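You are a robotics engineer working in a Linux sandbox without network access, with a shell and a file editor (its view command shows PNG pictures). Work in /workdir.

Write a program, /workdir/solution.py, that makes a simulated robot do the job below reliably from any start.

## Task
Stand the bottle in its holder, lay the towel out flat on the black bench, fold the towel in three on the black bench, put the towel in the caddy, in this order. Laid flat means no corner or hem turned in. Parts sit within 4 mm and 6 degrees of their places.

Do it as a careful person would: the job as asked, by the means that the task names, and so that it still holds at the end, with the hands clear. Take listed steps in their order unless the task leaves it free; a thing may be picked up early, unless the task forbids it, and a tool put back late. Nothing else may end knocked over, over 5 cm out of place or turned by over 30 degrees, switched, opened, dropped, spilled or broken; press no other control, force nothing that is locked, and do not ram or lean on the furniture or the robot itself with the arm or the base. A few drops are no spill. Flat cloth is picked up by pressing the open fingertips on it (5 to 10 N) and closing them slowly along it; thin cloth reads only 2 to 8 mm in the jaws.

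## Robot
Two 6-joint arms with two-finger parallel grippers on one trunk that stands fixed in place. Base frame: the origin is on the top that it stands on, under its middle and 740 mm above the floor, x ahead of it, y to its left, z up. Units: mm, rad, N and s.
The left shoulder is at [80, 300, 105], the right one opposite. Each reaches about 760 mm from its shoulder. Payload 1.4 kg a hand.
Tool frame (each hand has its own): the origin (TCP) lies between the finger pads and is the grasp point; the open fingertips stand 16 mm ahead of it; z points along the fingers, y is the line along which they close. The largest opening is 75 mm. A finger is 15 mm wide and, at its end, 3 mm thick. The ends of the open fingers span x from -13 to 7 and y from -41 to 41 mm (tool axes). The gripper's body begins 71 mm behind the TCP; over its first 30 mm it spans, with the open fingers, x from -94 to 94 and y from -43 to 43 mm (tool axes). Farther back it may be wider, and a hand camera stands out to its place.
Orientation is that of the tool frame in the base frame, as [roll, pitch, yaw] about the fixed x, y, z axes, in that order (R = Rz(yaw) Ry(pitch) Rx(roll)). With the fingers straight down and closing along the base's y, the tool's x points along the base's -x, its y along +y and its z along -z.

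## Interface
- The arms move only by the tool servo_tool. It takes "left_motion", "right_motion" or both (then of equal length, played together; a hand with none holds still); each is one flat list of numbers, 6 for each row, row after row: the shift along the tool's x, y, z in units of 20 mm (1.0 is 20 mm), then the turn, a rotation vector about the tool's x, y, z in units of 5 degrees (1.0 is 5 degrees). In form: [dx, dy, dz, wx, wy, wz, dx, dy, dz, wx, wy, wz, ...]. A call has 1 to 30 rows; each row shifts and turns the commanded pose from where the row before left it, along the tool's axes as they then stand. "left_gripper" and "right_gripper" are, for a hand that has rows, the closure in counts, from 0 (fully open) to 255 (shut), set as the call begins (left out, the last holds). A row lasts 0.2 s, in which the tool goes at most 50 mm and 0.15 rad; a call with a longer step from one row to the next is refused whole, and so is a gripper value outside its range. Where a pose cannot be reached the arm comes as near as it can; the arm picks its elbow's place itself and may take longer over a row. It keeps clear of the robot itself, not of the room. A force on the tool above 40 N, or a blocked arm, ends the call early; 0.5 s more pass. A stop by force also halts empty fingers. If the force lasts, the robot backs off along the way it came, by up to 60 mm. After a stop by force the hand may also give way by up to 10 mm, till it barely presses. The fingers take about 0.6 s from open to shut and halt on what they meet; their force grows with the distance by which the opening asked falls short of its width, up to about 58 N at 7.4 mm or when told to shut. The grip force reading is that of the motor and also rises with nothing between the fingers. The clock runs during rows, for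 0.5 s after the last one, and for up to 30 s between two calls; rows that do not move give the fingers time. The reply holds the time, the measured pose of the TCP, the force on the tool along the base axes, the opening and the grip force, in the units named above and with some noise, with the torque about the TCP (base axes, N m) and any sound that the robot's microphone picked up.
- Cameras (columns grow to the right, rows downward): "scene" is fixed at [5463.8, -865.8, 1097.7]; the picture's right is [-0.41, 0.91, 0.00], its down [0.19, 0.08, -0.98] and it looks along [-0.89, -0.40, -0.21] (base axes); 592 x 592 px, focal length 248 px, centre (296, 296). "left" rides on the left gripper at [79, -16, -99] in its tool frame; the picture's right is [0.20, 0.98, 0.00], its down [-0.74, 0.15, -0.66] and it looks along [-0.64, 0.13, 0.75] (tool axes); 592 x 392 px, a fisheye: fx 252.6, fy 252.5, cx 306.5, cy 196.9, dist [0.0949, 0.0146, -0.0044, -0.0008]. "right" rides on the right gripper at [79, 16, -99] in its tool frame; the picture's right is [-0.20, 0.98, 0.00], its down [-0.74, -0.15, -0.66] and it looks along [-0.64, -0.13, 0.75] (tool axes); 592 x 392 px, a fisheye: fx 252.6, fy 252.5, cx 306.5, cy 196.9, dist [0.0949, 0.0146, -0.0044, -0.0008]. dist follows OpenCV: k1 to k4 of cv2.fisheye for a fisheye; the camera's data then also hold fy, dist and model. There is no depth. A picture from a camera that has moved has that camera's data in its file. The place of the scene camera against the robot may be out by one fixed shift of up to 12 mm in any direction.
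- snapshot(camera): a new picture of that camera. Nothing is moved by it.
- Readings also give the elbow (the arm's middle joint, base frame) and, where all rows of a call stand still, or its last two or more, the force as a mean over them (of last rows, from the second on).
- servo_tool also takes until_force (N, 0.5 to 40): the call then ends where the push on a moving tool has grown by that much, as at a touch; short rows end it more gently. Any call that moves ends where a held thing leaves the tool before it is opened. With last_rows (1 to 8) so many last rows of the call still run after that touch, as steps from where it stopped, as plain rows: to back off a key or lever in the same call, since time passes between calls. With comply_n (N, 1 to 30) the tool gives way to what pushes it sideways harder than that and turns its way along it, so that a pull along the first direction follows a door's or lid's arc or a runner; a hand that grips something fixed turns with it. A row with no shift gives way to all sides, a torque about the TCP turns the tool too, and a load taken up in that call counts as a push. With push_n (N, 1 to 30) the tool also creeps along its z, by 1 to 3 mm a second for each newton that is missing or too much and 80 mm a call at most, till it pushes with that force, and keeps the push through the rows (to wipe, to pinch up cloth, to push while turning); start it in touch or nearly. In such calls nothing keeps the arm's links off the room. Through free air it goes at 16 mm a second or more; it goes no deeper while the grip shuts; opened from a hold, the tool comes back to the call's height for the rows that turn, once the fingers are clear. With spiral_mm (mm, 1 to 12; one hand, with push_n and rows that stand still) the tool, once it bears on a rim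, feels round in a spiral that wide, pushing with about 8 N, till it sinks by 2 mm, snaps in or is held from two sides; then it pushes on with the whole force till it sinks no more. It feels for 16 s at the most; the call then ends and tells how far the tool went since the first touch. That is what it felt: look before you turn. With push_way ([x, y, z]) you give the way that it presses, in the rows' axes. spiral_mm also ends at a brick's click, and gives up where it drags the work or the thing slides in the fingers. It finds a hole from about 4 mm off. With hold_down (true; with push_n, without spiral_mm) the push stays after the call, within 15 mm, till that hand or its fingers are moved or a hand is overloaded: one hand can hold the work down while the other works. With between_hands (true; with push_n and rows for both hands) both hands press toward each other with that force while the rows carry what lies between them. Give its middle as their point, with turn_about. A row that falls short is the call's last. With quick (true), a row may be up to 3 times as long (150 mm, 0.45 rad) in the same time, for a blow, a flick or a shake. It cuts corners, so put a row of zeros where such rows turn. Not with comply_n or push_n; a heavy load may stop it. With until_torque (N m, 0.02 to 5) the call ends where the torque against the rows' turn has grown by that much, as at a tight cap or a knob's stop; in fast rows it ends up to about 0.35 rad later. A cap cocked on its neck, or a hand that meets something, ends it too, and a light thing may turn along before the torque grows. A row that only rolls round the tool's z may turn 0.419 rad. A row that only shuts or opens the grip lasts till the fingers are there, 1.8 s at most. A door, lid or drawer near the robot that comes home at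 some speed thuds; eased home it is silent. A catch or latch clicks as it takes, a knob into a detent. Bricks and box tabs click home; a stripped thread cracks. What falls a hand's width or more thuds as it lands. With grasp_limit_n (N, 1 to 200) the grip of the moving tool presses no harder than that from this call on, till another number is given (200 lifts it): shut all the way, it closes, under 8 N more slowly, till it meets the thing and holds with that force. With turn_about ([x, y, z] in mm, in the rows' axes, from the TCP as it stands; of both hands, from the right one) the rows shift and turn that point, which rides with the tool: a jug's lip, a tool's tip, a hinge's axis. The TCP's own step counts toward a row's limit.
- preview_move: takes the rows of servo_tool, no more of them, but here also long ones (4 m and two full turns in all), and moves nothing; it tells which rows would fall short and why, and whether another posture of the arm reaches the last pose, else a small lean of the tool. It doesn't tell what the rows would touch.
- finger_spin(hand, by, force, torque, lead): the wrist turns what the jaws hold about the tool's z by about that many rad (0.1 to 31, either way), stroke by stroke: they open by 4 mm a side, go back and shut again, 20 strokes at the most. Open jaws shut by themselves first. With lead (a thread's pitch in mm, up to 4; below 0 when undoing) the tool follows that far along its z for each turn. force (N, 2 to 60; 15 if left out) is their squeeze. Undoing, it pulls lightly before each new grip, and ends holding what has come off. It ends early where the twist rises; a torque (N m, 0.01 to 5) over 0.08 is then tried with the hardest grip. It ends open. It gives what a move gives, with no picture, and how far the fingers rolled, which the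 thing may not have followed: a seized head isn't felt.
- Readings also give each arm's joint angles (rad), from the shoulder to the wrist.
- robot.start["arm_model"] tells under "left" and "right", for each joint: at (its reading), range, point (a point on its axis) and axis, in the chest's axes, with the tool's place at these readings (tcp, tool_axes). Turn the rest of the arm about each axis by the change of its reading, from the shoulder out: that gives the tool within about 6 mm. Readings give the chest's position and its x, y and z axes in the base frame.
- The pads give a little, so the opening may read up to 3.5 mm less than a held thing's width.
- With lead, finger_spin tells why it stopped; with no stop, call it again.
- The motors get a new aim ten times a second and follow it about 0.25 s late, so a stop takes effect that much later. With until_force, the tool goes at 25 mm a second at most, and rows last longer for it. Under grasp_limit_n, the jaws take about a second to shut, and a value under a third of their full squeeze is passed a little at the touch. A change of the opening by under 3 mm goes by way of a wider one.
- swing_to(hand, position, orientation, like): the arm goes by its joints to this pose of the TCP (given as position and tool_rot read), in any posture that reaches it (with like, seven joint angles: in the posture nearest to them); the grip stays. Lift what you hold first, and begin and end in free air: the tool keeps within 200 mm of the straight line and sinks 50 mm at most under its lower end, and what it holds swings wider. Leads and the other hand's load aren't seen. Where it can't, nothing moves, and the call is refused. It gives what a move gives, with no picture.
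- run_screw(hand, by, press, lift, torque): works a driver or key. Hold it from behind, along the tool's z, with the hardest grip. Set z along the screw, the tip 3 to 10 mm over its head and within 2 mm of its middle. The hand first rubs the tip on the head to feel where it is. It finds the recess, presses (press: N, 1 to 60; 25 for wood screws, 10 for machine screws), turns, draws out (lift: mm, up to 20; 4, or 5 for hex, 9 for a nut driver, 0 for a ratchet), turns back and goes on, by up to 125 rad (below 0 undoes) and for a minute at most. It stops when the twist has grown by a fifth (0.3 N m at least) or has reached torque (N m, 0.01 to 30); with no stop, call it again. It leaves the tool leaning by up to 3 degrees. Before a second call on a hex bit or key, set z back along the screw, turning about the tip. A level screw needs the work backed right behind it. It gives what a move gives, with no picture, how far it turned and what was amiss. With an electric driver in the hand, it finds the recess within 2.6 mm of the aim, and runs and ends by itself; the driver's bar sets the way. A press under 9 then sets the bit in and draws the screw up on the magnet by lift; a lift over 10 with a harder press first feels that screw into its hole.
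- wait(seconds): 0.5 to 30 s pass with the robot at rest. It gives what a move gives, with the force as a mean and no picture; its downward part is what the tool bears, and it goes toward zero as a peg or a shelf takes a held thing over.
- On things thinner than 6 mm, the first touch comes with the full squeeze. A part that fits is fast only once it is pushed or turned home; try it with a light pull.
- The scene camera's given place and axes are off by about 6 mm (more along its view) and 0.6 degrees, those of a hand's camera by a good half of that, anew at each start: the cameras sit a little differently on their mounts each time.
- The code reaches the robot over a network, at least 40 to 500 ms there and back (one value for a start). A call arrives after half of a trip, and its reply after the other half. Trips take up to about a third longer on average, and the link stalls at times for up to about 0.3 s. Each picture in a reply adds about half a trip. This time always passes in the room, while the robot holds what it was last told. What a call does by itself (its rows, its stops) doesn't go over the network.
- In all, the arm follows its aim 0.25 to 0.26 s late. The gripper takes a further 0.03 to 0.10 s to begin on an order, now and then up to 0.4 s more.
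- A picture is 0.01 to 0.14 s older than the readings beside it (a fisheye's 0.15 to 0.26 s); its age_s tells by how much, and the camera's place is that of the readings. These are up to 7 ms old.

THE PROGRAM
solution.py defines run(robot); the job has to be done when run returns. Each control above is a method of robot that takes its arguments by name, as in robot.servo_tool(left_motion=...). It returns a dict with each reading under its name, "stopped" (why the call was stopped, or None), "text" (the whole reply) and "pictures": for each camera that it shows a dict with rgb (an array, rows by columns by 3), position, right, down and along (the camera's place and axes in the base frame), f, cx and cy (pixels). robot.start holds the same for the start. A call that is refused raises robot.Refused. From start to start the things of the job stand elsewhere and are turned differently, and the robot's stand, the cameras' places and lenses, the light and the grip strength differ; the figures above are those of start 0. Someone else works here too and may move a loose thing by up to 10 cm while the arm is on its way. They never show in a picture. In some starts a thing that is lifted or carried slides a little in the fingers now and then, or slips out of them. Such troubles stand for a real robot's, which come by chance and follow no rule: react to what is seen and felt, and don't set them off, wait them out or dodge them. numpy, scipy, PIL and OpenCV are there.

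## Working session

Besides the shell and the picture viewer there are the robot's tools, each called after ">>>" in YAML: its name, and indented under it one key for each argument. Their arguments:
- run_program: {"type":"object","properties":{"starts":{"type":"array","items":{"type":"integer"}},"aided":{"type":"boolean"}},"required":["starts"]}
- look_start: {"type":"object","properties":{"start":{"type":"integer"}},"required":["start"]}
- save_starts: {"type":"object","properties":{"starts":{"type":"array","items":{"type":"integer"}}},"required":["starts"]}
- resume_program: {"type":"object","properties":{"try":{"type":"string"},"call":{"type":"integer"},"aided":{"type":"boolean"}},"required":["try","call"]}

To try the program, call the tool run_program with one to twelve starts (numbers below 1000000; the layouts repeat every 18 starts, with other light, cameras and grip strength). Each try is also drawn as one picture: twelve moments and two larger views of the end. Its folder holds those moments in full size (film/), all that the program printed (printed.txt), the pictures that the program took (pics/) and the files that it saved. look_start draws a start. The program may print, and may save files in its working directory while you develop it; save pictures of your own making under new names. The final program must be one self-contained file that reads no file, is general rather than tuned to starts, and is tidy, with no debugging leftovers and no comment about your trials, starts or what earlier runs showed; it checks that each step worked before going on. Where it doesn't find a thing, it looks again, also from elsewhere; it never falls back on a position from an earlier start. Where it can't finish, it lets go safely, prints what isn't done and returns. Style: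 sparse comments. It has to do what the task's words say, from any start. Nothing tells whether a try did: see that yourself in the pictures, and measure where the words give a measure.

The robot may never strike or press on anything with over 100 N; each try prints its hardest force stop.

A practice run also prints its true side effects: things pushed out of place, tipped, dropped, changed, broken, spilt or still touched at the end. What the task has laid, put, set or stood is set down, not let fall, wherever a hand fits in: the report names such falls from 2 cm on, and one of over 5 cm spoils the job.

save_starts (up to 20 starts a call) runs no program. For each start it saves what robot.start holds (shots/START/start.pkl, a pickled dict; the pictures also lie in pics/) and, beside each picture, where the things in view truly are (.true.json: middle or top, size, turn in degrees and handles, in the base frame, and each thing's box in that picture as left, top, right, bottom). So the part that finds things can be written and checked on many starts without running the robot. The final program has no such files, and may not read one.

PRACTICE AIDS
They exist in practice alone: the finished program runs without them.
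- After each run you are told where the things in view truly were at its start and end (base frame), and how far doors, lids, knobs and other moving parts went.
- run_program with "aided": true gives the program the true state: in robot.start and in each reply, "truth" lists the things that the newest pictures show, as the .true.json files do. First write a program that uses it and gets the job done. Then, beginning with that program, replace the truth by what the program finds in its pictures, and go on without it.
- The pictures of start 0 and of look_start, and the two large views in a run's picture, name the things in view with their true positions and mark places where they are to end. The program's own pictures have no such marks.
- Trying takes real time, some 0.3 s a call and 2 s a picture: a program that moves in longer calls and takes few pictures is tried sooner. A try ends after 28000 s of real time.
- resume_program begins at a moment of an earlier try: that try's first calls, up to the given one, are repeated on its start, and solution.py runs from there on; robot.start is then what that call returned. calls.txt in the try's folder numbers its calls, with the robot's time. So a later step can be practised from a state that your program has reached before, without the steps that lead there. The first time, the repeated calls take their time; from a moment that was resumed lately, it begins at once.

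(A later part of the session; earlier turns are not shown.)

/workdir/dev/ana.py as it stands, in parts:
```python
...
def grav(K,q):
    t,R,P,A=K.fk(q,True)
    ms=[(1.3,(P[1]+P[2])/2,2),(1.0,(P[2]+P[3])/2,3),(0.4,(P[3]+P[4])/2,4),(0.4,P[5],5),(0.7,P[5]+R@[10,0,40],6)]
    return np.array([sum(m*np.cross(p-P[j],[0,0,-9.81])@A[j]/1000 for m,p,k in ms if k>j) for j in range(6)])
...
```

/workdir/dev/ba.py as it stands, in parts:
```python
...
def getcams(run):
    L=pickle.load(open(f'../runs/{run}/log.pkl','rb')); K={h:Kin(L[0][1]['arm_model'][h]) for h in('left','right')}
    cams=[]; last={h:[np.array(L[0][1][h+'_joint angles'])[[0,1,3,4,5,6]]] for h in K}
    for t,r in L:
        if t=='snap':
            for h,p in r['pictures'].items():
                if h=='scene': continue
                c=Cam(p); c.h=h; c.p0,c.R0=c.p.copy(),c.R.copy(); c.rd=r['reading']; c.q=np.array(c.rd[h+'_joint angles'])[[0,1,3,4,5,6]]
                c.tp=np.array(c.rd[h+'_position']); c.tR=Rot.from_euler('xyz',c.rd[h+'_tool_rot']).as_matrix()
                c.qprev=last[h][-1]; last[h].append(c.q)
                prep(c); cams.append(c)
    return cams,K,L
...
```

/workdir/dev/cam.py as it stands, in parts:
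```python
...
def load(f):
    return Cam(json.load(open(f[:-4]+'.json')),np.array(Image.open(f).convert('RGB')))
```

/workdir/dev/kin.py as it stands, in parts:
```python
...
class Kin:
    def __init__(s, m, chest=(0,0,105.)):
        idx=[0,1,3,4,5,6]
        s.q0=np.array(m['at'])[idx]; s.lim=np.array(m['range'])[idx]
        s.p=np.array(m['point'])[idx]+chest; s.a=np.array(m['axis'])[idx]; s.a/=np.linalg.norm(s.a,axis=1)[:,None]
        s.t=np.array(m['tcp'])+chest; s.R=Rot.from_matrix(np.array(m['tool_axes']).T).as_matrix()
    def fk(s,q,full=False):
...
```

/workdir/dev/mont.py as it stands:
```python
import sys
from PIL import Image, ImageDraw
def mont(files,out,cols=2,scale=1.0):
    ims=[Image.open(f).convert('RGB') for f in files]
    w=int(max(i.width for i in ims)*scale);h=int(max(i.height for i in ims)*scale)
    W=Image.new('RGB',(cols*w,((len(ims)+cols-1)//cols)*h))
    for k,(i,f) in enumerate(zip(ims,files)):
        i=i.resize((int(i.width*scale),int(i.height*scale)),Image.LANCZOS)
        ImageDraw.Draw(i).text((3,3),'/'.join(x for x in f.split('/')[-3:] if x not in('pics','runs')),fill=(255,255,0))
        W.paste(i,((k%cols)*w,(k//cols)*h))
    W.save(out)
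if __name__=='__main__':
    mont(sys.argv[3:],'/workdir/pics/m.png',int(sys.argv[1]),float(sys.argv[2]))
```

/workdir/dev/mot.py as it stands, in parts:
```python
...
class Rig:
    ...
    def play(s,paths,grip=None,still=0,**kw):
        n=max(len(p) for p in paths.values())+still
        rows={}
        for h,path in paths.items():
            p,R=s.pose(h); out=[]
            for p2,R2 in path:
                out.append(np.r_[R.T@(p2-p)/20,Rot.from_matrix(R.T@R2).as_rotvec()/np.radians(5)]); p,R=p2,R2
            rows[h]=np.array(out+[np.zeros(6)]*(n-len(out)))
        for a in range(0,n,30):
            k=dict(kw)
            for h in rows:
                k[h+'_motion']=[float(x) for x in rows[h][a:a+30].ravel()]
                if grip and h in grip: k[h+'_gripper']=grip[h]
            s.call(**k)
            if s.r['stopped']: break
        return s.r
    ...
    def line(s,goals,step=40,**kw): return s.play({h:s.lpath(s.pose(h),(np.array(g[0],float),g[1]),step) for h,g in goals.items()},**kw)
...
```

```bash
cd /workdir/dev; cat > p1_core.py <<'EOF'
import cv2
import numpy as np

HANDS = ("left", "right")
SIDE = {"left": 1.0, "right": -1.0}
JOINTS = [0, 1, 3, 4, 5, 6]
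DEG = np.pi / 180
UP = np.array([0.0, 0.0, 1.0])
TIP = np.array([0.0, 0.0, 16.0])
OPENING = 75.0


class Trouble(Exception):
    """A step cannot be done."""


# ---------------------------------------------------------------- geometry

def turn(vector):
    return cv2.Rodrigues(np.asarray(vector, float))[0]


def turn_of(matrix):
    return cv2.Rodrigues(matrix)[0].ravel()


def squared(matrix):
    u, _, vt = np.linalg.svd(np.asarray(matrix, float))
    return u @ vt


def norm(v):
    return np.linalg.norm(v, axis=-1)


def unit(v):
    return v / (norm(v)[..., None] + 1e-12)


def at(xy, z):
    return np.array([xy[0], xy[1], z], float)


def heading(v):
    return np.arctan2(v[1], v[0])


def way(angle):
    return np.array([np.cos(angle), np.sin(angle)])


def wrapped(angle, period=2 * np.pi):
    return (angle + period / 2) % period - period / 2


def facing(yaw, lean=0.0, bank=0.0):
    """Fingers down and closing across the heading yaw; lean swings their tips toward it."""
    return turn([0, 0, yaw]) @ turn([0, -lean, 0]) @ turn([bank, 0, 0]) @ np.diag([-1.0, 1.0, -1.0])


class Arm:
    """Kinematics of one arm. A pose is (fingertip point, tool axes)."""

    SAG = np.array([0, 0.08, 0.32, 0.15, 0, 0]) * DEG

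    def __init__(self, start, hand):
        model, chest = start["arm_model"][hand], np.array(start["chest position"])
        self.zero = np.array(model["at"])[JOINTS]
        self.limits = np.array(model["range"])[JOINTS]
        self.points = np.array(model["point"])[JOINTS] + chest
        self.axes = unit(np.array(model["axis"])[JOINTS])
        self.tool = squared(np.array(model["tool_axes"]).T)
        self.tip = np.array(model["tcp"]) + chest + self.tool @ TIP
        self.base = self.points[0, :2]
        picture = start["pictures"][hand]
        lens = squared(np.array([picture[k] for k in ("right", "down", "along")]).T)
        self.mount = self.tool.T @ (picture["position"] - self.tip), self.tool.T @ lens
        self.errors = np.zeros(12)  # six joint offsets, then the camera's shift and turn

    def chain(self, q):
        R, t, points, axes = np.eye(3), np.zeros(3), [], []
        for point, axis, angle in zip(self.points, self.axes, q - self.zero):
            points.append(R @ point + t)
            axes.append(R @ axis)
            R = R @ turn(axis * angle)
            t = points[-1] - R @ point
        return R @ self.tip + t, R @ self.tool, np.array(points), np.array(axes)

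    def pose(self, q):
        return self.chain(q)[:2]

    def camera(self, q):
        tip, R = self.pose(q)
        return tip + R @ (self.mount[0] + self.errors[6:9]), R @ turn(self.errors[9:]) @ self.mount[1]

    def error(self, q):
        """True joint angles less the read ones: offsets, and sag under the arm's weight."""
        _, R, P, A = self.chain(q)
        centres = np.vstack([(P[1:4] + P[2:5]) / 2, P[5], P[5] + R @ [10, 0, 40]])
        weights = np.triu(np.ones((6, 5)), -1) * [12.8, 9.8, 3.9, 3.9, 6.9]
        levers = (weights @ centres - weights.sum(1)[:, None] * P) / 1000
        return self.errors[:6] + self.SAG * (levers[:, 0] * A[:, 1] - levers[:, 1] * A[:, 0])

    def solve(self, pose, seed=None, margin=0.04):
        """True joint angles for a pose, or None."""
        if seed is None:
            bearing = heading(pose[0][:2] - self.base) * self.axes[0, 2]
            seed = np.r_[bearing, 0.4, 1.6, 0.9, 1.57, 0]
        q = np.array(seed, float)
        low, high = (self.limits + self.error(q)[:, None] + [margin, -margin]).T
        for _ in range(40):
            tip, R, P, A = self.chain(q)
            miss = np.r_[pose[0] - tip, 200 * turn_of(pose[1] @ R.T)]
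            if norm(miss) < 0.1:
                return q
            J = np.vstack([np.cross(A, tip - P).T, 200 * A.T])
            step = np.linalg.solve(J.T @ J + 30 * np.eye(6), J.T @ miss)
            q, last = np.clip(q + step / max(1, abs(step).max() / 0.5), low, high), q
            if norm(q - last) < 1e-4:
                break
        return None


# ---------------------------------------------------------------- pictures

class View:
    """One picture of a hand's fisheye camera, placed by the calibrated arm."""

    # Outline of the open gripper in the left camera, with a margin; mirrored for the right one.
    GRIPPER = np.array([(236, 132), (252, 140), (228, 308), (295, 312), (312, 290), (345, 288),
                        (356, 175), (376, 158), (392, 168), (470, 262), (492, 322), (448, 400),
                        (175, 400), (140, 345), (104, 268), (120, 238)]) - np.array([306.5, 196.9])

    def __init__(self, picture, hand, arm, read):
        self.rgb, self.hand, self.arm, self.read = np.asarray(picture["rgb"]), hand, arm, read
        self.focal = np.array([picture["f"], picture["fy"]])
        self.centre = np.array([picture["cx"], picture["cy"]])
        self.dist = picture["dist"]
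        self.play = np.zeros(6)
        free = np.zeros(self.rgb.shape[:2], np.uint8)
        cv2.circle(free, tuple(int(c) for c in self.centre), int(1.21 * self.focal[0]), 1, -1)
        self.lens = free > 0
        outline = self.GRIPPER * [SIDE[hand], 1] * self.focal / 252.6 + self.centre
        self.free = cv2.fillPoly(free, [outline.astype(np.int32)], 0) > 0
        self.place()

    def place(self):
        self.q = self.read + self.arm.error(self.read) + self.play
        self.eye, self.axes = self.arm.camera(self.q)

    def bent(self, angle):
        k, a = self.dist, np.minimum(angle, 1.5) ** 2
        return angle * (1 + a * (k[0] + a * (k[1] + a * (k[2] + a * k[3]))))

    def pixel(self, points):
        local = (np.asarray(points, float) - self.eye) @ self.axes
        angle = np.arctan2(norm(local[..., :2]), local[..., 2])
        return self.centre + self.focal * unit(local[..., :2]) * self.bent(angle)[..., None]

    def local_ray(self, pixels):
        m = (np.asarray(pixels, float) - self.centre) / self.focal
        table = np.linspace(0, 1.5, 600)
        angle = np.interp(norm(m), self.bent(table), table)[..., None]
        return np.concatenate([unit(m) * np.sin(angle), np.cos(angle)], -1)

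    def ray(self, pixels):
        return self.local_ray(pixels) @ self.axes.T

    def ground(self, pixels, z=0.0):
        ray = self.ray(pixels)
        return self.eye + ray * ((z - self.eye[2]) / np.minimum(ray[..., 2:], -1e-3))

    def sample(self, image, points):
        uv = self.pixel(points).astype(np.float32)
        flat = uv.reshape(-1, uv.shape[-2], 2)
        out = cv2.remap(np.asarray(image, np.float32), flat, None, cv2.INTER_LINEAR)
        return out.reshape(uv.shape[:-1] + image.shape[2:])


def grid(x0, x1, y0, y1, step, z=0.0):
    X, Y = np.meshgrid(np.arange(x0, x1, step), np.arange(y0, y1, step), indexing="ij")
    return np.stack([X, Y, np.full(X.shape, z)], -1).astype(float)


def blur(image, sigma):
    return cv2.GaussianBlur(np.asarray(image, np.float32), (0, 0), sigma)


def disc(radius):
    return cv2.getStructuringElement(cv2.MORPH_ELLIPSE, (2 * radius + 1, 2 * radius + 1))


def shrunk(mask, radius):
    return cv2.erode(mask.astype(np.uint8), disc(radius)) > 0


def grown(mask, radius):
    return cv2.dilate(mask.astype(np.uint8), disc(radius)) > 0


# ---------------------------------------------------------------- self-calibration

GRAIN = grid(-160, 680, -760, 760, 2.0)


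def bench_grain(view):
    """The bench's faint mottling seen from above, and where it shows."""
    smooth = blur(view.rgb, 1.2) + 4
    level = np.log(smooth.mean(2))
    slope = np.hypot(*np.gradient(level))
    plain = view.free & (smooth.max(2) < 1.42 * smooth.min(2)) & (smooth.mean(2) < 160) & (slope < 0.022)
    near = norm(GRAIN - view.eye) ** 2 < 1000 * view.eye[2]
    mask = ((view.sample(shrunk(plain, 2), GRAIN) > 0.99) & near).astype(np.float32)
    level = view.sample(np.log(view.rgb.mean(2) + 4), GRAIN) * mask
    grain = blur(level, 1) / (blur(mask, 1) + 1e-4) - blur(level, 5) / (blur(mask, 5) + 1e-4)
    grain = np.clip(grain, -0.04, 0.04) * mask
    return grain / (np.sqrt(blur(grain ** 2, 8) / (blur(mask, 8) + 1e-3)) + 0.002), mask


def match_grain(first, second, reach, half=20):
    """Pairs of bench points at which two views show the same patch."""
    (a, mask_a), (b, mask_b) = first, second
    shared = cv2.blur(mask_a * mask_b, (2 * half, 2 * half))
    edge, pairs = half + reach, []
    for x in range(edge, a.shape[0] - edge, half):
        for y in range(edge, a.shape[1] - edge, half):
            if shared[x, y] < 0.6:
                continue
            fit = cv2.matchTemplate(b[x - edge:x + edge, y - edge:y + edge],
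                                    a[x - half:x + half, y - half:y + half], cv2.TM_CCORR_NORMED)
            _, peak, _, (j, i) = cv2.minMaxLoc(fit)
            if peak > 0.5 and 0 < i < 2 * reach and 0 < j < 2 * reach:
                sides = np.array([[fit[i - 1, j], fit[i + 1, j]], [fit[i, j - 1], fit[i, j + 1]]])
                fine = (sides[:, 1] - sides[:, 0]) / (4 * peak - 2 * sides.sum(1) + 1e-9)
                pairs.append((GRAIN[x, y], GRAIN[x, y] + at(2 * (fine + [i - reach, j - reach]), 0)))
    return np.array(pairs).reshape(-1, 2, 3)


def cross_matrix(vectors):
    return np.cross(np.eye(3), vectors[..., None, :])


def calibrate(views):
    """Fit joint offsets and camera mounts so that all views agree on the bench's mottling."""
    size = 24 + 6 * len(views)
    spread = np.r_[np.tile([1.5 * DEG] * 6 + [3.0] * 3 + [0.4 * DEG] * 3, 2), [0.14 * DEG] * (size - 24)]
    values, agreed = np.zeros(size), 0
    for reach in (36, 12, 4):
        grains = [bench_grain(view) for view in views]
        links = []
        for i, a in enumerate(views):
            for j, b in enumerate(views[:i]):
                pairs = match_grain(grains[i], grains[j], reach)
                if len(pairs) >= 3:
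                    links.append((i, j, unit(pairs[:, 0] - a.eye) @ a.axes, unit(pairs[:, 1] - b.eye) @ b.axes))
        for rounds in range(12):
            motions = np.zeros((len(views), 6, size))
            for i, view in enumerate(views):
                _, R, P, A = view.arm.chain(view.q)
                joints = np.vstack([np.cross(A, view.eye - P).T, A.T])
                first = 12 * HANDS.index(view.hand)
                motions[i, :, first:first + 12] = np.hstack([joints, np.kron(np.eye(2), R)])
                motions[i, :, 24 + 6 * i:30 + 6 * i] = joints
            H, slope, agreed = np.diag(spread ** -2.0), values / spread ** 2, 0
            tolerance = max(0.6, reach * 0.5 * 0.65 ** rounds) / 250
            for i, j, rays_a, rays_b in links:
                a, b = views[i], views[j]
                rays = rays_a @ a.axes.T
                arms = -rays * (a.eye[2] / rays[:, 2:])
                slide = np.eye(3) - (rays / rays[:, 2:])[:, :, None] * UP
                seen = a.eye + arms - b.eye
                along = unit(seen)
                across = (np.eye(3) - along[:, :, None] * along[:, None]) / norm(seen)[:, None, None]
                Ja = across @ np.concatenate([slide, -slide @ cross_matrix(arms)], 2)
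                Jb = np.concatenate([-across, cross_matrix(along)], 2)
                J = Ja.reshape(-1, 6) @ motions[i] + Jb.reshape(-1, 6) @ motions[j]
                miss = along - rays_b @ b.axes.T
                weight = np.repeat(1 / (tolerance ** 2 + norm(miss) ** 2), 3)
                H += J.T @ (J * weight[:, None])
                slope += J.T @ (weight * miss.ravel())
                agreed += np.sum(norm(miss) < 1 / 250)
            values -= np.linalg.solve(H, slope)
            for i, view in enumerate(views):
                view.arm.errors = values[12 * HANDS.index(view.hand):][:12].copy()
                view.play = values[24 + 6 * i:30 + 6 * i].copy()
                view.place()
    return agreed


# ---------------------------------------------------------------- motion

def between(a, b, t):
    return a[0] + (b[0] - a[0]) * t, turn(turn_of(b[1] @ a[1].T) * t) @ a[1]


def steps_for(a, b, pace):
    shift = (b[0] - b[1] @ TIP) - (a[0] - a[1] @ TIP)
    return max(norm(shift) / pace, norm(b[0] - a[0]) / pace, norm(turn_of(b[1] @ a[1].T)) / 0.13)


class Rig:
    """Both arms, moved and read in calibrated coordinates."""

    def __init__(self, robot):
        self.robot, self.now = robot, robot.start
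        self.arms = {hand: Arm(robot.start, hand) for hand in HANDS}

    def read(self, hand):
        return np.array(self.now[hand + "_joint angles"])[JOINTS]

    def joints(self, hand):
        return self.read(hand) + self.arms[hand].error(self.read(hand))

    def pose(self, hand):
        return self.arms[hand].pose(self.joints(hand))

    def width(self, hand):
        return self.now[hand + "_gripper_width"]

    def force(self, hand):
        return np.array(self.now[hand + "_ft_force"])

    def look(self, hand):
        picture = self.robot.snapshot(camera=hand)["pictures"][hand]
        return View(picture, hand, self.arms[hand], self.read(hand))

    def send(self, rows, widths=None, **options):
        """Play rows of (shift in mm, turn in rad); tells why they stopped, if they did."""
        count = max([len(r) for r in rows.values()] + [1])
        scale = [20] * 3 + [5 * DEG] * 3
        hands = set(rows) | set(widths or ())
        for first in range(0, count, 30):
            call = dict(options)
            for hand in hands:
                block = np.zeros((min(30, count - first), 6))
                part = np.reshape(rows.get(hand, []), (-1, 6))[first:first + 30]
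                block[:len(part)] = part / scale
                call[hand + "_motion"] = block.ravel().tolist()
                if widths and hand in widths:
                    call[hand + "_gripper"] = int(round(255 * np.clip(1 - widths[hand] / OPENING, 0, 1)))
            self.now = self.robot.servo_tool(**call)
            if self.now["stopped"]:
                break
        return self.now["stopped"]

    def play(self, paths, widths=None, still=0, **options):
        """Follow lists of true joint angles."""
        rows = {}
        for hand, path in paths.items():
            arm = self.arms[hand]
            poses = [arm.pose(self.read(hand))] + [arm.pose(q - arm.error(q)) for q in path]
            poses = [(tip - R @ TIP, R) for tip, R in poses]
            rows[hand] = [np.r_[Ra.T @ (b - a), turn_of(Ra.T @ Rb)] for (a, Ra), (b, Rb) in zip(poses, poses[1:])]
            rows[hand] += [np.zeros(6)] * still
        return self.send(rows, widths, **options)

    def swing(self, goals, widths=None, pace=42, still=0):
        """Go to true joint angles, straight in joint space."""
        count = 1
        for hand, goal in goals.items():
            poses = [self.arms[hand].pose(q) for q in np.linspace(self.joints(hand), goal, 13)]
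            count = max(count, int(12 * max(steps_for(a, b, pace) for a, b in zip(poses, poses[1:]))) + 1)
        paths = {hand: np.linspace(self.joints(hand), goal, count + 1)[1:] for hand, goal in goals.items()}
        return self.play(paths, widths, still)

    def plan(self, routes, pace=30, starts=None):
        """Joint paths along straight lines through each hand's poses, or None if out of reach."""
        starts = starts or {hand: self.joints(hand) for hand in routes}
        chains = {hand: [self.arms[hand].pose(starts[hand])] + list(route) for hand, route in routes.items()}
        paths = {hand: [starts[hand]] for hand in routes}
        for k in range(len(next(iter(routes.values())))):
            count = int(max(steps_for(c[k], c[k + 1], pace) for c in chains.values())) + 1
            for hand, chain in chains.items():
                for t in np.arange(1, count + 1) / count:
                    q = self.arms[hand].solve(between(chain[k], chain[k + 1], t), paths[hand][-1], 0.0)
                    if q is None:
                        return None
                    paths[hand].append(q)
        return {hand: path[1:] for hand, path in paths.items()}

    def move(self, routes, pace=30, widths=None, still=0, **options):
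        paths = self.plan(routes, pace)
        if paths is None:
            raise Trouble("a place is out of reach")
        return self.play(paths, widths, still, **options)


OVER_MIDDLE = np.array([0.2, -0.2, 1.27, 1.43, 1.05, 1.62])
OVER_SIDE = np.array([-0.45, -0.15, 1.15, 1.43, 1.97, -1.95])
PARKED = np.array([0.1, -0.1, 1.45, 1.25, 1.57, 0.0])
CLOSE_LOOKS = [np.array([-0.01, 0.44, 1.51, 1.2, 0.17, 0.5]),
               np.array([-0.63, -0.77, 2.56, 1.33, 0.28, 1.17]),
               np.array([0.99, -0.42, 1.95, 1.25, 1.61, -1.48])]


def survey(rig):
    """Look from several postures, calibrate, and return the views."""
    rig.swing({hand: PARKED for hand in HANDS})
    views = []
    tour = [(OVER_MIDDLE, OVER_SIDE), (OVER_SIDE, OVER_MIDDLE)] + [(q, q) for q in CLOSE_LOOKS]
    for goals in tour:
        rig.swing(dict(zip(HANDS, goals)), still=2)
        views += [rig.look(hand) for hand in HANDS]
    rig.swing({hand: PARKED for hand in HANDS})
    if calibrate(views) < 60:
        raise Trouble("the cameras could not be calibrated on the bench")
    return views
EOF
cat > chk.py <<'EOF'
from p1_core import *
import pickle,time
np.set_printoptions(precision=2,suppress=True,linewidth=170)
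d=pickle.load(open('../shots/0/start.pkl','rb'))
a=Arm(d,'left')
print(a.error(PARKED)/DEG, a.mount[0])
import ana,kin
print(ana.grav(kin.Kin(d['arm_model']['left']),PARKED)*a.SAG/DEG)
H=np.array([[0,41,0],[0,-41,0],[94,43,-87],[94,-43,-87],[-94,43,-87],[-94,-43,-87],[105,0,-115]])
seq=[a.zero,PARKED,OVER_MIDDLE,OVER_SIDE]+CLOSE_LOOKS+[PARKED]
for s in (seq,[PARKED,OVER_SIDE,OVER_MIDDLE,CLOSE_LOOKS[0]]):
  for q0,q1 in zip(s,s[1:]):
    P=np.array([(lambda t,R:t+H@R.T)(*a.pose(q)) for q in np.linspace(q0,q1,20)]).reshape(-1,3); print(P.min(0),P.max(0))
for run in ('005_start0','005_start4'):
    L=pickle.load(open(f'../runs/{run}/log.pkl','rb')); arms={h:Arm(L[0][1],h) for h in HANDS}
    V=[View(p,h,arms[h],np.array(r['reading'][h+'_joint angles'])[JOINTS]) for t,r in L if t=='snap' for h,p in r['pictures'].items()]
    for sub in (V[10:20],V[20:30],V[30:40]):
        for h in HANDS: arms[h].errors[:]=0
        for v in sub: v.play[:]=0; v.place()
        t=time.time(); n=calibrate(sub); print(n,round(time.time()-t,1),*[arms[h].errors/np.r_[[DEG]*6,1,1,1,[DEG]*3] for h in HANDS])
EOF
python3 chk.py
```

```text
[0.   0.36 1.68 0.12 0.   0.  ] [  79.73  -16.46 -115.87]
[ 0.    0.36  1.68  0.12  0.   -0.  ]
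[223.87 222.01  99.5 ] [491.2  339.04 360.67]
[198.99  88.05 237.6 ] [412.2  323.65 492.37]
[184.77  88.9  302.21] [366.22 556.92 522.68]
[194.81 114.07 157.81] [507.06 561.74 522.68]
[127.79 114.07 138.75] [507.06 322.83 382.95]
[ 44.94  59.76 109.9 ] [313.35 323.57 337.84]
[116.72  59.76 162.07] [412.2  328.16 360.67]
[194.81 222.01 237.6 ] [413.08 556.92 522.68]
[184.77  88.9  302.21] [366.22 556.92 522.68]
[199.7   84.73 157.81] [507.06 249.22 492.37]
486 5.3 [ 0.81 -1.02 -1.03 -2.36 -0.86  1.32 -3.88 -1.21  0.55 -0.01 -0.   -0.03] [-0.87 -0.56 -1.43  1.17  0.6   1.12 -2.55 -0.74  0.82  0.28 -0.2   0.09]
771 5.7 [ 0.27 -0.59 -2.   -1.53 -1.31  1.05 -5.57 -0.93  2.6  -0.13  0.15 -0.01] [-1.08 -0.14 -1.53  1.33  0.59  0.68 -1.17  0.33 -0.97  0.25 -0.29  0.03]
682 5.5 [ 1.18 -0.7  -0.85 -2.63 -0.8   1.48 -4.    1.08  0.29  0.3   0.28 -0.13] [-1.21 -0.45 -0.68  0.71  0.23  0.61 -2.29  0.03 -1.77  0.2  -0.2   0.03]
489 4.9 [-0.27 -0.66 -1.77 -0.95 -1.44 -1.33  3.93 -0.33 -2.95 -0.23 -0.32  0.09] [ 0.39 -0.92 -1.68 -0.9   2.05 -0.93 -3.66  1.49  0.19  0.14  0.14 -0.14]
772 4.6 [-0.3  -0.89 -2.05 -0.29 -1.51 -1.34  0.95  0.06 -0.17 -0.12 -0.26  0.09] [ 0.83 -0.76 -1.28 -1.36  2.13 -0.78 -5.01  0.98 -0.13 -0.13  0.31 -0.12]
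803 4.4 [-0.23 -0.72 -1.74 -0.74 -1.21 -1.2   2.32  0.18 -2.84 -0.06 -0.09  0.07] [ 0.7  -0.52 -1.52 -1.33  1.8  -1.04 -5.09  0.76 -0.25 -0.1   0.22 -0.13]
```

```bash
cd /workdir/dev; python3 - <<'EOF'
s=open('p1_core.py').read()
s=s.replace('''CLOSE_LOOKS = [np.array([-0.01, 0.44, 1.51, 1.2, 0.17, 0.5]),
               np.array([-0.63, -0.77, 2.56, 1.33, 0.28, 1.17]),
               np.array([0.99, -0.42, 1.95, 1.25, 1.61, -1.48])]
''','''TOUR = [OVER_MIDDLE, np.array([-0.63, -0.72, 2.46, 1.33, 0.28, 1.17]), np.array([-0.01, 0.44, 1.46, 1.2, 0.17, 0.5]),
        np.array([0.9, -0.37, 1.85, 1.25, 1.61, -1.48]), OVER_SIDE]
''').replace('''    tour = [(OVER_MIDDLE, OVER_SIDE), (OVER_SIDE, OVER_MIDDLE)] + [(q, q) for q in CLOSE_LOOKS]
    for goals in tour:''','''    for goals in zip(TOUR, TOUR[::-1]):''')
open('p1_core.py','w').write(s)
EOF
python3 - <<'EOF'
from p1_core import *
import pickle,time
np.set_printoptions(precision=0,suppress=True,linewidth=170)
d=pickle.load(open('../shots/0/start.pkl','rb'))
a=Arm(d,'left')
H=np.array([[0,41,0],[0,-41,0],[94,43,-87],[94,-43,-87],[-94,43,-87],[-94,-43,-87],[105,0,-115]])
s=[PARKED]+TOUR+[PARKED]
for q0,q1 in zip(s,s[1:]):
    P=np.array([(lambda t,R:t+H@R.T)(*a.pose(q)) for q in np.linspace(q0,q1,20)]).reshape(-1,3); print(P.min(0),P.max(0),norm(P[:,:2]).min())
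EOF
cat > devlib.py <<'EOF'

import pickle, time, os, traceback
np.set_printoptions(precision=1,suppress=True,linewidth=170)
class Spy:
    def __init__(s,robot):
        s._r=robot; s.start=robot.start; s.Refused=robot.Refused; s.log=[('start',{},robot.start)]; s.truth=robot.start.get('truth')
    def __getattr__(s,name):
        def f(**kw):
            t=time.time(); r=getattr(s._r,name)(**kw); r['_real']=time.time()-t; s.log.append((name,kw,r))
            if r.get('truth'): s.truth=r['truth']
            if r.get('stopped'): print('   [stopped]',len(s.log)-1,r['stopped'])
            return r
        return f
def thing(rig,name,key='centre'):
    for _,_,r in rig.robot.log[::-1]:
        for t in r.get('truth') or []:
            if name in t['name'] and key in t: return t
def show(rig,h,tag=''):
    p,R=rig.pose(h); print(f'#{len(rig.robot.log)-1} t={rig.now["clock"]} {tag} {h} tip',p,'z',(R[:,2]*100),'F',rig.force(h),rig.now.get(h+'_mean force',''),'w',rig.width(h),rig.now[h+'_gripper_force'])
def tw(rig,tag=''):
    t=thing(rig,'towel'); print(f'#{len(rig.robot.log)-1}',tag,'TOWEL',t['centre'],t['own_corners'],'open',t['lies_open'],'top',t['top_z']); return t
def run(robot):
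    spy=Spy(robot)
    if 'RESUME' in globals():
        rig=Rig.__new__(Rig); rig.robot=spy; st=pickle.load(open(f'/workdir/runs/{RESUME}/state.pkl','rb')); rig.__dict__.update(st)
        rig.now=robot.start
        if 'left_position' not in rig.now: rig.send({'left':[]})
    else: rig=Rig(spy)
    try: go(rig)
    except Exception: print(traceback.format_exc())
    finally:
        pickle.dump(spy.log,open('log.pkl','wb'))
        st=dict(rig.__dict__); st.pop('robot'); st.pop('now')
        st['arms']={h:a.__dict__ for h,a in rig.arms.items()}
        pickle.dump(st,open('state.pkl','wb'))
        print('real time in calls',round(sum(r.get('_real',0) for _,_,r in spy.log)))
EOF
python3 - <<'EOF'
s=open('/workdir/dev/devlib.py').read()
s=s.replace("        rig.now=robot.start\n","        for h,d in st['arms'].items(): rig.arms[h]=Arm.__new__(Arm); rig.arms[h].__dict__.update(d)\n        rig.now=robot.start\n")
open('/workdir/dev/devlib.py','w').write(s)
EOF
cat > mk.sh <<'EOF'
cd /workdir/dev; cat "$@" > ../solution.py; python3 -m py_compile ../solution.py; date
EOF
cat > t3.py <<'EOF'
def go(rig):
    print(os.getcwd(), os.path.exists('/workdir/runs/005_start4/log.pkl'))
    survey(rig)
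    for h in HANDS: print(h,rig.arms[h].errors/np.r_[[DEG]*6,1,1,1,[DEG]*3])
    h='left'; R=facing(0)
    rig.swing({h:rig.arms[h].solve((at((300,270),60),R))}); show(rig,h,'target 300,270,60')
    for i in range(8): rig.send({h:[[-1,0,0,0,0,0]]}); show(rig,h,'+x 1mm')
    for i in range(4): rig.send({h:[[0,0,1,0,0,0]]}); show(rig,h,'-z 1mm')
    rig.move({h:[(at((300,270),8),R)]},still=2); show(rig,h,'z=8')
    for i in range(9): rig.send({h:[[0,0,2,0,0,0],[0]*6,[0]*6]}); show(rig,h,'-z 2mm')
    rig.send({h:[[0]*6]*3}); show(rig,h,'hold'); rig.look(h)
    rig.send({h:[[0,0,-30,0,0,0]]},); show(rig,h,'up 30')
    rig.send({h:[[0,0,4,0,0,0]]*12},until_force=6); show(rig,h,'touch'); print(rig.now['text'][-400:])
    rig.send({h:[[0]*6]*3}); show(rig,h,'hold')
    rig.send({h:[[0]*6]*8},push_n=7); show(rig,h,'push7')
    rig.send({h:[[0]*6]*3}); show(rig,h,'hold')
    rig.send({h:[[0,0,-30,0,0,0]]},); show(rig,h,'up 30')
    for w in (50,30,15,0,75): rig.send({h:[]},{h:w}); show(rig,h,f'w {w}'); rig.look(h)
EOF
sh mk.sh p1_core.py devlib.py t3.py
```

```text
[199.  88. 238.] [412. 324. 492.] 222.98949795634726
[135.  89. 160.] [349. 330. 492.] 222.98949795634726
[135. 114. 160.] [512. 331. 394.] 244.2195683544236
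[143.  52. 149.] [512. 251. 330.] 183.14864784687578
[143.  58. 182.] [404. 557. 523.] 183.41861382861995
[195. 222. 238.] [413. 557. 523.] 340.4132558149856
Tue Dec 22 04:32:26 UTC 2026
```

>>> run_program:
  starts: [4]
  aided: true

```text
start 4: the program ran to its end; ended at 95 s after 58 calls; force stops 0; side effects: none; picture: runs/006_start4/film.png
truly, at the start (base frame, mm): lens cleaner bottle middle [220.0, -204.0, 53.0], turned -42.0 degrees; towel middle [311.0, 50.0, 12.0], its own corners [[397.0, -31.0, 1.0], [381.0, 57.0, 1.0], [199.0, 90.0, 1.0], [199.0, -56.0, 1.0]], 40% lying open; black bench top [175.0, 250.0, 0.0], turned 90.0 degrees; caddy top [315.0, 550.0, 4.0], turned 90.0 degrees; caddy middle [315.0, 580.0, 21.0], turned 90.0 degrees
truly, at the end (base frame, mm): lens cleaner bottle middle [220.0, -204.0, 53.0], turned -42.0 degrees; towel middle [311.0, 50.0, 12.0], its own corners [[397.0, -31.0, 1.0], [381.0, 57.0, 1.0], [199.0, 90.0, 1.0], [199.0, -56.0, 1.0]], 40% lying open; black bench top [175.0, 250.0, 0.0], turned 90.0 degrees; caddy top [315.0, 550.0, 4.0], turned 90.0 degrees; caddy middle [315.0, 580.0, 21.0], turned 90.0 degrees
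[0.02, -0.81, 4.9] w 74.8 0.1
#37 t=68.1 -z 2mm left tip [302.6 269.3   1.5] z [   0.5   -0.7 -100. ] F [ 0.  -2.6  6.7] [0.55, -1.92, 6.8] w 74.8 0.0
#38 t=69.6 -z 2mm left tip [302.8 269.3   1.2] z [   0.6   -0.7 -100. ] F [ 0.6 -1.   8.1] [0.51, -1.1, 8.47] w 74.8 0.1
#39 t=71.1 -z 2mm left tip [302.8 269.3   1.2] z [   0.6   -0.7 -100. ] F [ 1.8 -0.9 10.2] [2.41, -1.16, 10.1] w 74.8 0.0
#40 t=72.7 -z 2mm left tip [302.8 269.3   1.2] z [   0.6   -0.7 -100. ] F [ 1.2 -1.2 11.5] [0.76, -1.69, 11.31] w 74.8 0.1
#41 t=74.3 hold left tip [302.8 269.3   1.2] z [   0.6   -0.7 -100. ] F [ 1.6 -1.9 11.2] [1.09, -1.05, 11.24] w 74.8 0.1
#43 t=75.9 up 30 left tip [296.6 269.5  12.2] z [  -2.7   -0.3 -100. ] F [-0.2 -0.6 -3. ]  w 75.2 0.0
   [stopped] 44 stopped in row 7 (left hand): the force on the tool changed by as much as was asked; the commanded pose now lies on the row's line, as far along as the tool got
#44 t=78.2 touch left tip [301.9 269.4   1.6] z [   0.2   -0.7 -100. ] F [ 1.  -0.6  0. ]  w 75.2 0.1
571, 0.007]
right_elbow: [56.3, -302.8, 368.9]
left joints allow a turn about the tool's z of: [2.269, -1.92]
chest position: [-0.1, 0.0, 105.0]
chest axes: [[1.0, 0.0, 0.0], [0.0, 1.0, 0.0], [0.0, 0.0, 1.0]]
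head pan, tilt: [0.033, 1.093]
stopped in row 7 (left hand): the force on the tool changed by as much as was asked; the commanded pose now lies on the row's line, as far along as the tool got
#45 t=79.7 hold left tip [301.3 269.3   1.7] z [   0.    -0.4 -100. ] F [0.4 0.1 0.4] [0.2, -0.09, 0.01] w 75.2 0.1
#46 t=82.1 push7 left tip [301.8 269.6   1.4] z [   0.3   -0.3 -100. ] F [ 2.8 -1.6  9.5] [2.15, -0.79, 7.43] w 75.1 0.1
#47 t=83.7 hold left tip [301.8 269.6   1.4] z [   0.3   -0.3 -100. ] F [ 2.6 -0.5  8.8] [3.01, -0.81, 8.41] w 75.1 0.1
#48 t=84.8 up 30 left tip [296.7 269.7  17.2] z [  -2.   -0. -100.] F [-0.8  0.3 -2.4]  w 75.2 0.0
#49 t=86.2 w 50 left tip [297.6 269.7  17.5] z [  -1.7   -0.3 -100. ] F [-0.7 -0.6 -2.3] [-1.43, 0.0, -2.39] w 49.8 0.1
#51 t=88.2 w 30 left tip [297.9 269.7  18.1] z [  -1.4   -0.3 -100. ] F [ 0.3 -0.7 -1.6] [0.98, -0.27, -1.52] w 29.9 0.1
#53 t=90.0 w 15 left tip [298.6 269.6  18.7] z [  -1.2   -0.3 -100. ] F [-0.7  0.3 -0.7] [-1.53, 0.08, -1.8] w 15.0 0.1
#55 t=91.9 w 0 left tip [298.8 269.6  19.2] z [  -1.2   -0.3 -100. ] F [-0.8  0.3 -0.9] [-0.43, 0.14, -1.53] w 0.0 43.4
#57 t=94.1 w 75 left tip [298.8 269.6  19.2] z [  -1.2   -0.3 -100. ] F [-0.6 -0.1 -2.2] [-0.21, 0.0, -1.27] w 75.2 0.1
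real time in calls 119
```

```bash
cd /workdir; head -22 runs/006_start4/printed.txt; python3 dev/mont.py 4 0.8 $(ls runs/006_start4/pics/*.png | tail -16)
```

```text
/workdir/runs/006_start4 True
left [-0.6 -0.5 -1.9 -0.6 -1.3 -1.5  2.6  0.1 -2.  -0.4 -0.2  0.1]
right [ 0.6 -0.4 -1.8 -1.   1.9 -0.9 -4.2  1.1 -1.4  0.   0.1 -0.1]
#18 t=43.9 target 300,270,60 left tip [300.7 266.5  64.2] z [   0.9   -1.  -100. ] F [3.6 0.1 2.1]  w 74.9 0.1
#19 t=44.9 +x 1mm left tip [300.8 266.   63.5] z [   0.7   -1.  -100. ] F [-1.3  0.4  1. ]  w 74.9 0.0
#20 t=46.1 +x 1mm left tip [300.7 266.5  62.6] z [   0.3   -1.  -100. ] F [-3.7  0.7 -1. ]  w 74.9 0.1
#21 t=47.2 +x 1mm left tip [300.5 267.   61.1] z [  -0.4   -0.9 -100. ] F [-2.7  0.7 -0.6]  w 74.9 0.0
#22 t=48.3 +x 1mm left tip [301.2 265.9  61. ] z [  -0.4   -0.9 -100. ] F [-5.7  1.8 -1.8]  w 74.9 0.0
#23 t=49.4 +x 1mm left tip [302.3 266.3  60.9] z [  -0.4   -0.9 -100. ] F [-2.8  1.1 -1.3]  w 74.9 0.1
#24 t=50.5 +x 1mm left tip [302.7 266.2  60.1] z [  -0.5   -0.9 -100. ] F [-3.7  1.4 -1.5]  w 74.9 0.0
#25 t=51.5 +x 1mm left tip [304.  266.1  60. ] z [  -0.5   -0.9 -100. ] F [-3.2  0.8 -2. ]  w 74.9 0.0
#26 t=52.7 +x 1mm left tip [304.8 266.   60.1] z [  -0.4   -0.9 -100. ] F [-5.7  1.3 -1.6]  w 74.9 0.1
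#27 t=53.9 -z 1mm left tip [305.3 265.9  60. ] z [  -0.2   -0.9 -100. ] F [-1.1  0.1 -0.3]  w 74.9 0.0
#28 t=55.0 -z 1mm left tip [306.  266.   59.2] z [  -0.2   -1.1 -100. ] F [-6.3  0.1 -2.5]  w 74.9 0.1
#29 t=56.1 -z 1mm left tip [306.9 265.8  58.6] z [  -0.    -0.9 -100. ] F [-1.8  0.3  0.9]  w 74.9 0.1
#30 t=57.2 -z 1mm left tip [306.9 265.8  58.6] z [  -0.    -0.9 -100. ] F [-1.6 -0.4  0.8]  w 74.9 0.1
#31 t=59.0 z=8 left tip [300.9 269.    8.3] z [   0.2   -0.6 -100. ] F [0.9 0.  1.6] [1.38, -0.52, 1.54] w 74.9 0.0
#32 t=60.5 -z 2mm left tip [301.6 269.4   6.7] z [   0.3   -0.7 -100. ] F [-1.5 -0.1  1.2] [-1.08, -0.16, 1.58] w 74.9 0.1
#33 t=62.0 -z 2mm left tip [302.2 269.4   4.9] z [   0.5   -0.7 -100. ] F [ 0.1 -0.4  1.9] [0.31, -0.48, 1.84] w 74.9 0.0
#34 t=63.6 -z 2mm left tip [302.4 269.3   2.7] z [   0.5   -0.7 -100. ] F [ 1.1 -0.8  0.4] [0.03, -0.63, 1.62] w 74.9 0.0
#35 t=65.1 -z 2mm left tip [302.6 269.3   1.5] z [   0.5   -0.7 -100. ] F [-0.7 -0.3  1.9] [-0.04, -0.53, 3.69] w 74.8 0.0
#36 t=66.6 -z 2mm left tip [302.6 269.3   1.5] z [   0.5   -0.7 -100. ] F [-0.9 -1.1  5.8] [0.02, -0.81, 4.9] w 74.8 0.1
```

View /workdir/pics/m.png

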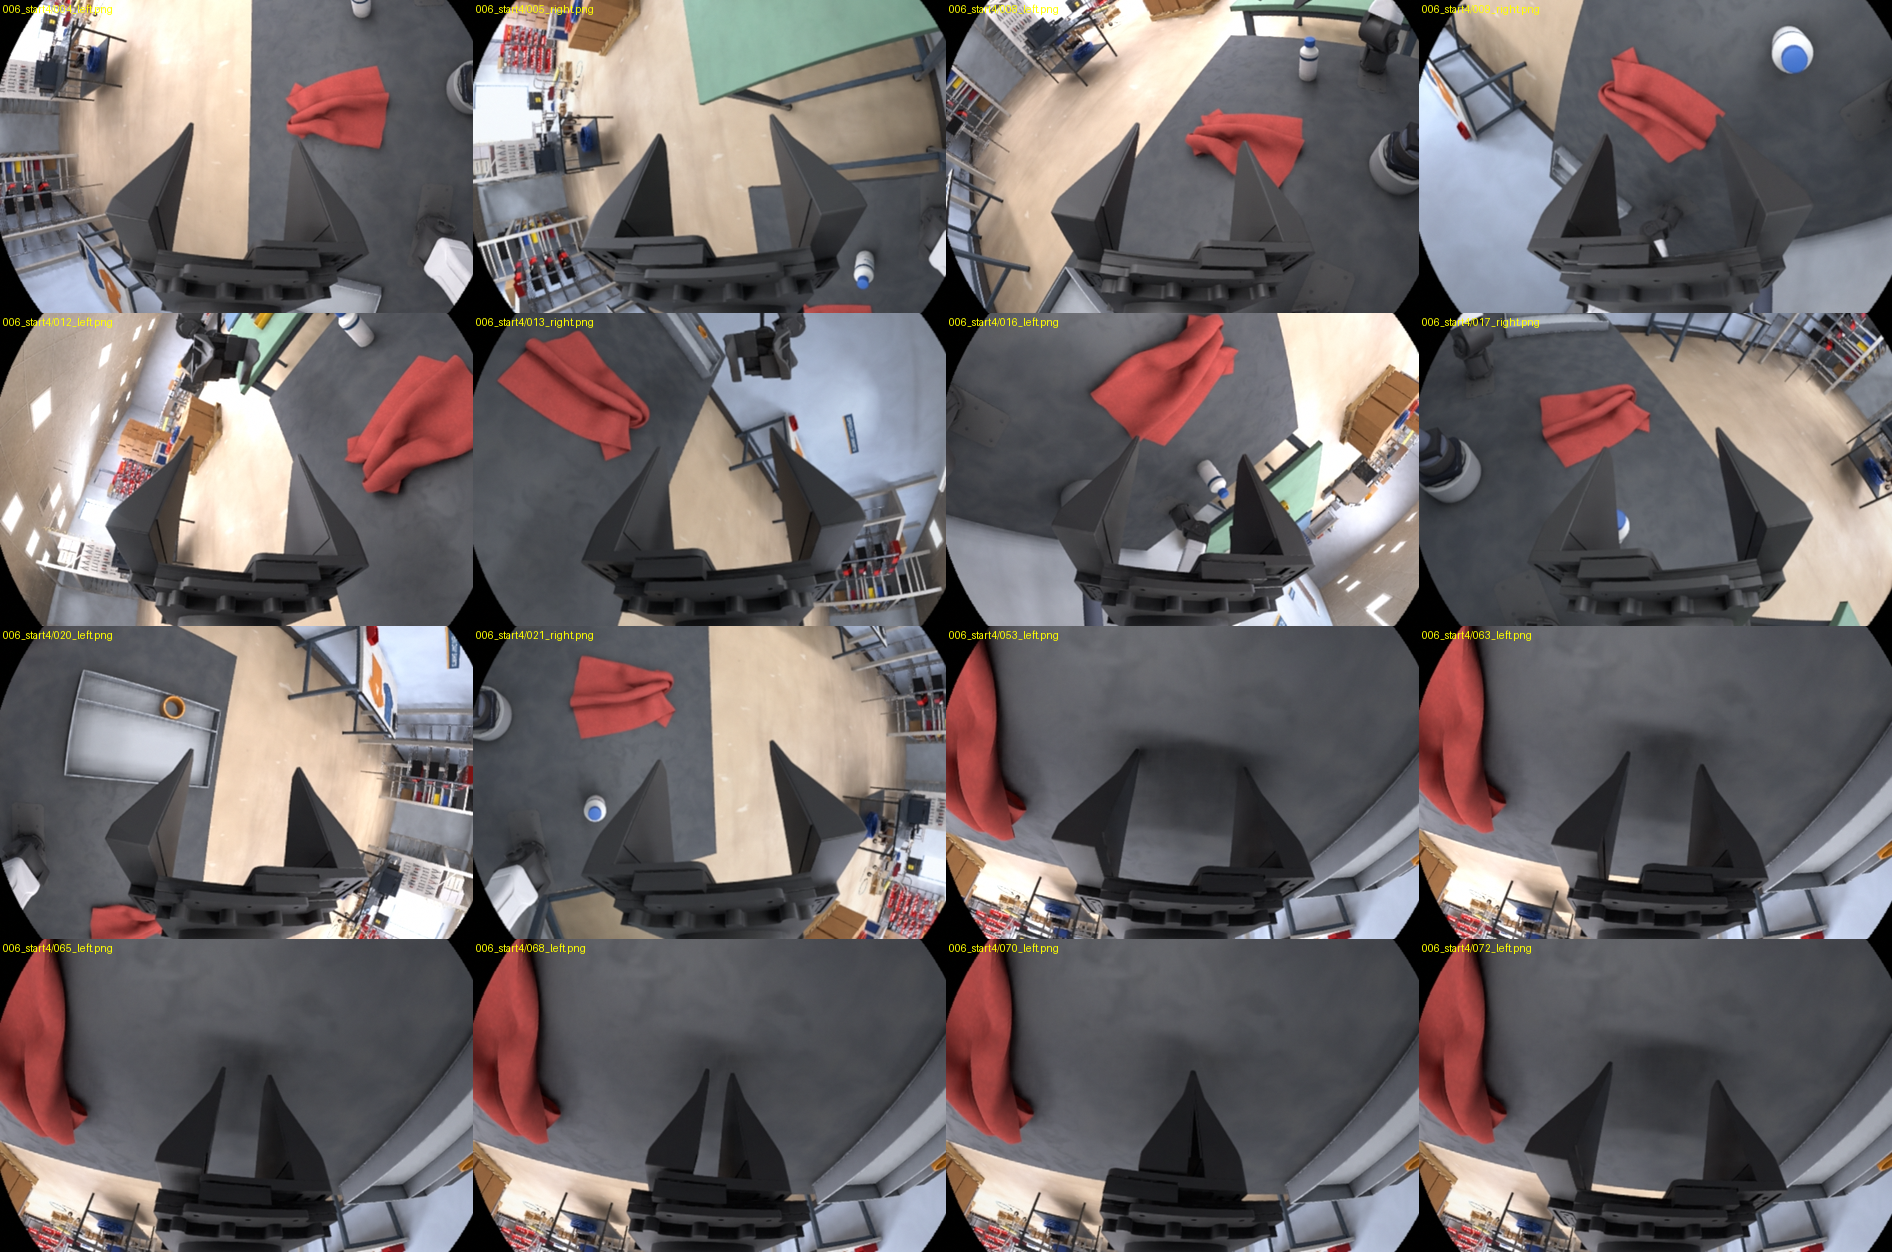

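```bash
cd /workdir/dev; cat > off.py <<'EOF'
import pickle,sys,glob
from PIL import Image
from p1_core import *
np.set_printoptions(precision=1,suppress=True,linewidth=170)
def old_views(run):
    L=pickle.load(open(f'../runs/{run}/log.pkl','rb')); arms={h:Arm(L[0][1],h) for h in HANDS}
    return [View(p,h,arms[h],np.array(r['reading'][h+'_joint angles'])[JOINTS]) for t,r in L if t=='snap' for h,p in r['pictures'].items()]
def save(im,name='m'): Image.fromarray(np.clip(im,0,255).astype(np.uint8)).save(f'/workdir/pics/{name}.png')
def tile(ims,cols):
    h=max(i.shape[0] for i in ims);w=max(i.shape[1] for i in ims)
    W=np.zeros((((len(ims)+cols-1)//cols)*h,cols*w,3))
    for k,i in enumerate(ims):
        if i.ndim==2: i=np.dstack([i]*3)
        W[(k//cols)*h:(k//cols)*h+i.shape[0],(k%cols)*w:(k%cols)*w+i.shape[1]]=i
    return W
EOF
cat > geo.py <<'EOF'
from off import *
V=old_views('005_start0'); print(calibrate(V[:26]))
for v in V[26:]: v.place()
pickle.dump(V,open('v005_0.pkl','wb'))
def side(v,c,half=60,zr=(-15,125),res=0.33):
    d=unit(np.array(c)-v.eye[:2]); n=np.array([d[1],-d[0]])
    Z,S=np.meshgrid(np.arange(zr[1],zr[0],-res),np.arange(-half,half,res),indexing='ij')
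    im=np.ascontiguousarray(v.sample(v.rgb,np.dstack([c[0]+S*n[0],c[1]+S*n[1],Z])))
    for z in range(0,121,10): cv2.line(im,(0,int((zr[1]-z)/res)),(20 if z%50 else 40,int((zr[1]-z)/res)),(0,255,0))
    for s in (-21,21): cv2.line(im,(int((half+s)/res),0),(int((half+s)/res),1000),(0,255,0))
    cv2.putText(im,'%.0f'%np.degrees(np.arctan2(v.eye[2]-50,norm(np.array(c)-v.eye[:2]))),(50,20),0,0.6,(255,255,0))
    return im
o=[]
def vis(v,p): u=v.pixel(p).astype(int); return 20<u[0]<570 and 20<u[1]<370 and v.free[u[1],u[0]]
B=sorted([v for v in V if vis(v,[144,-23,100]) and vis(v,[144,-23,0])],key=lambda v:(v.eye[2]-50)/norm(v.eye[:2]-[144,-23]))
o=[side(v,(144,-23)) for v in B[:5]]
H=[v for v in V if vis(v,[350,710,50])]
for v in H[:10]:
    G=grid(290,410,650,770,0.33,50)[::-1,::-1]; im=np.ascontiguousarray(v.sample(v.rgb,G)); 
    for r in (23,28): cv2.circle(im,(182,182),int(r*3),(0,255,0))
    cv2.putText(im,str(v.eye.round()),(5,20),0,0.5,(255,255,0)); o.append(im)
save(tile(o,5))
EOF
python3 geo.py
```

```text
3237
```

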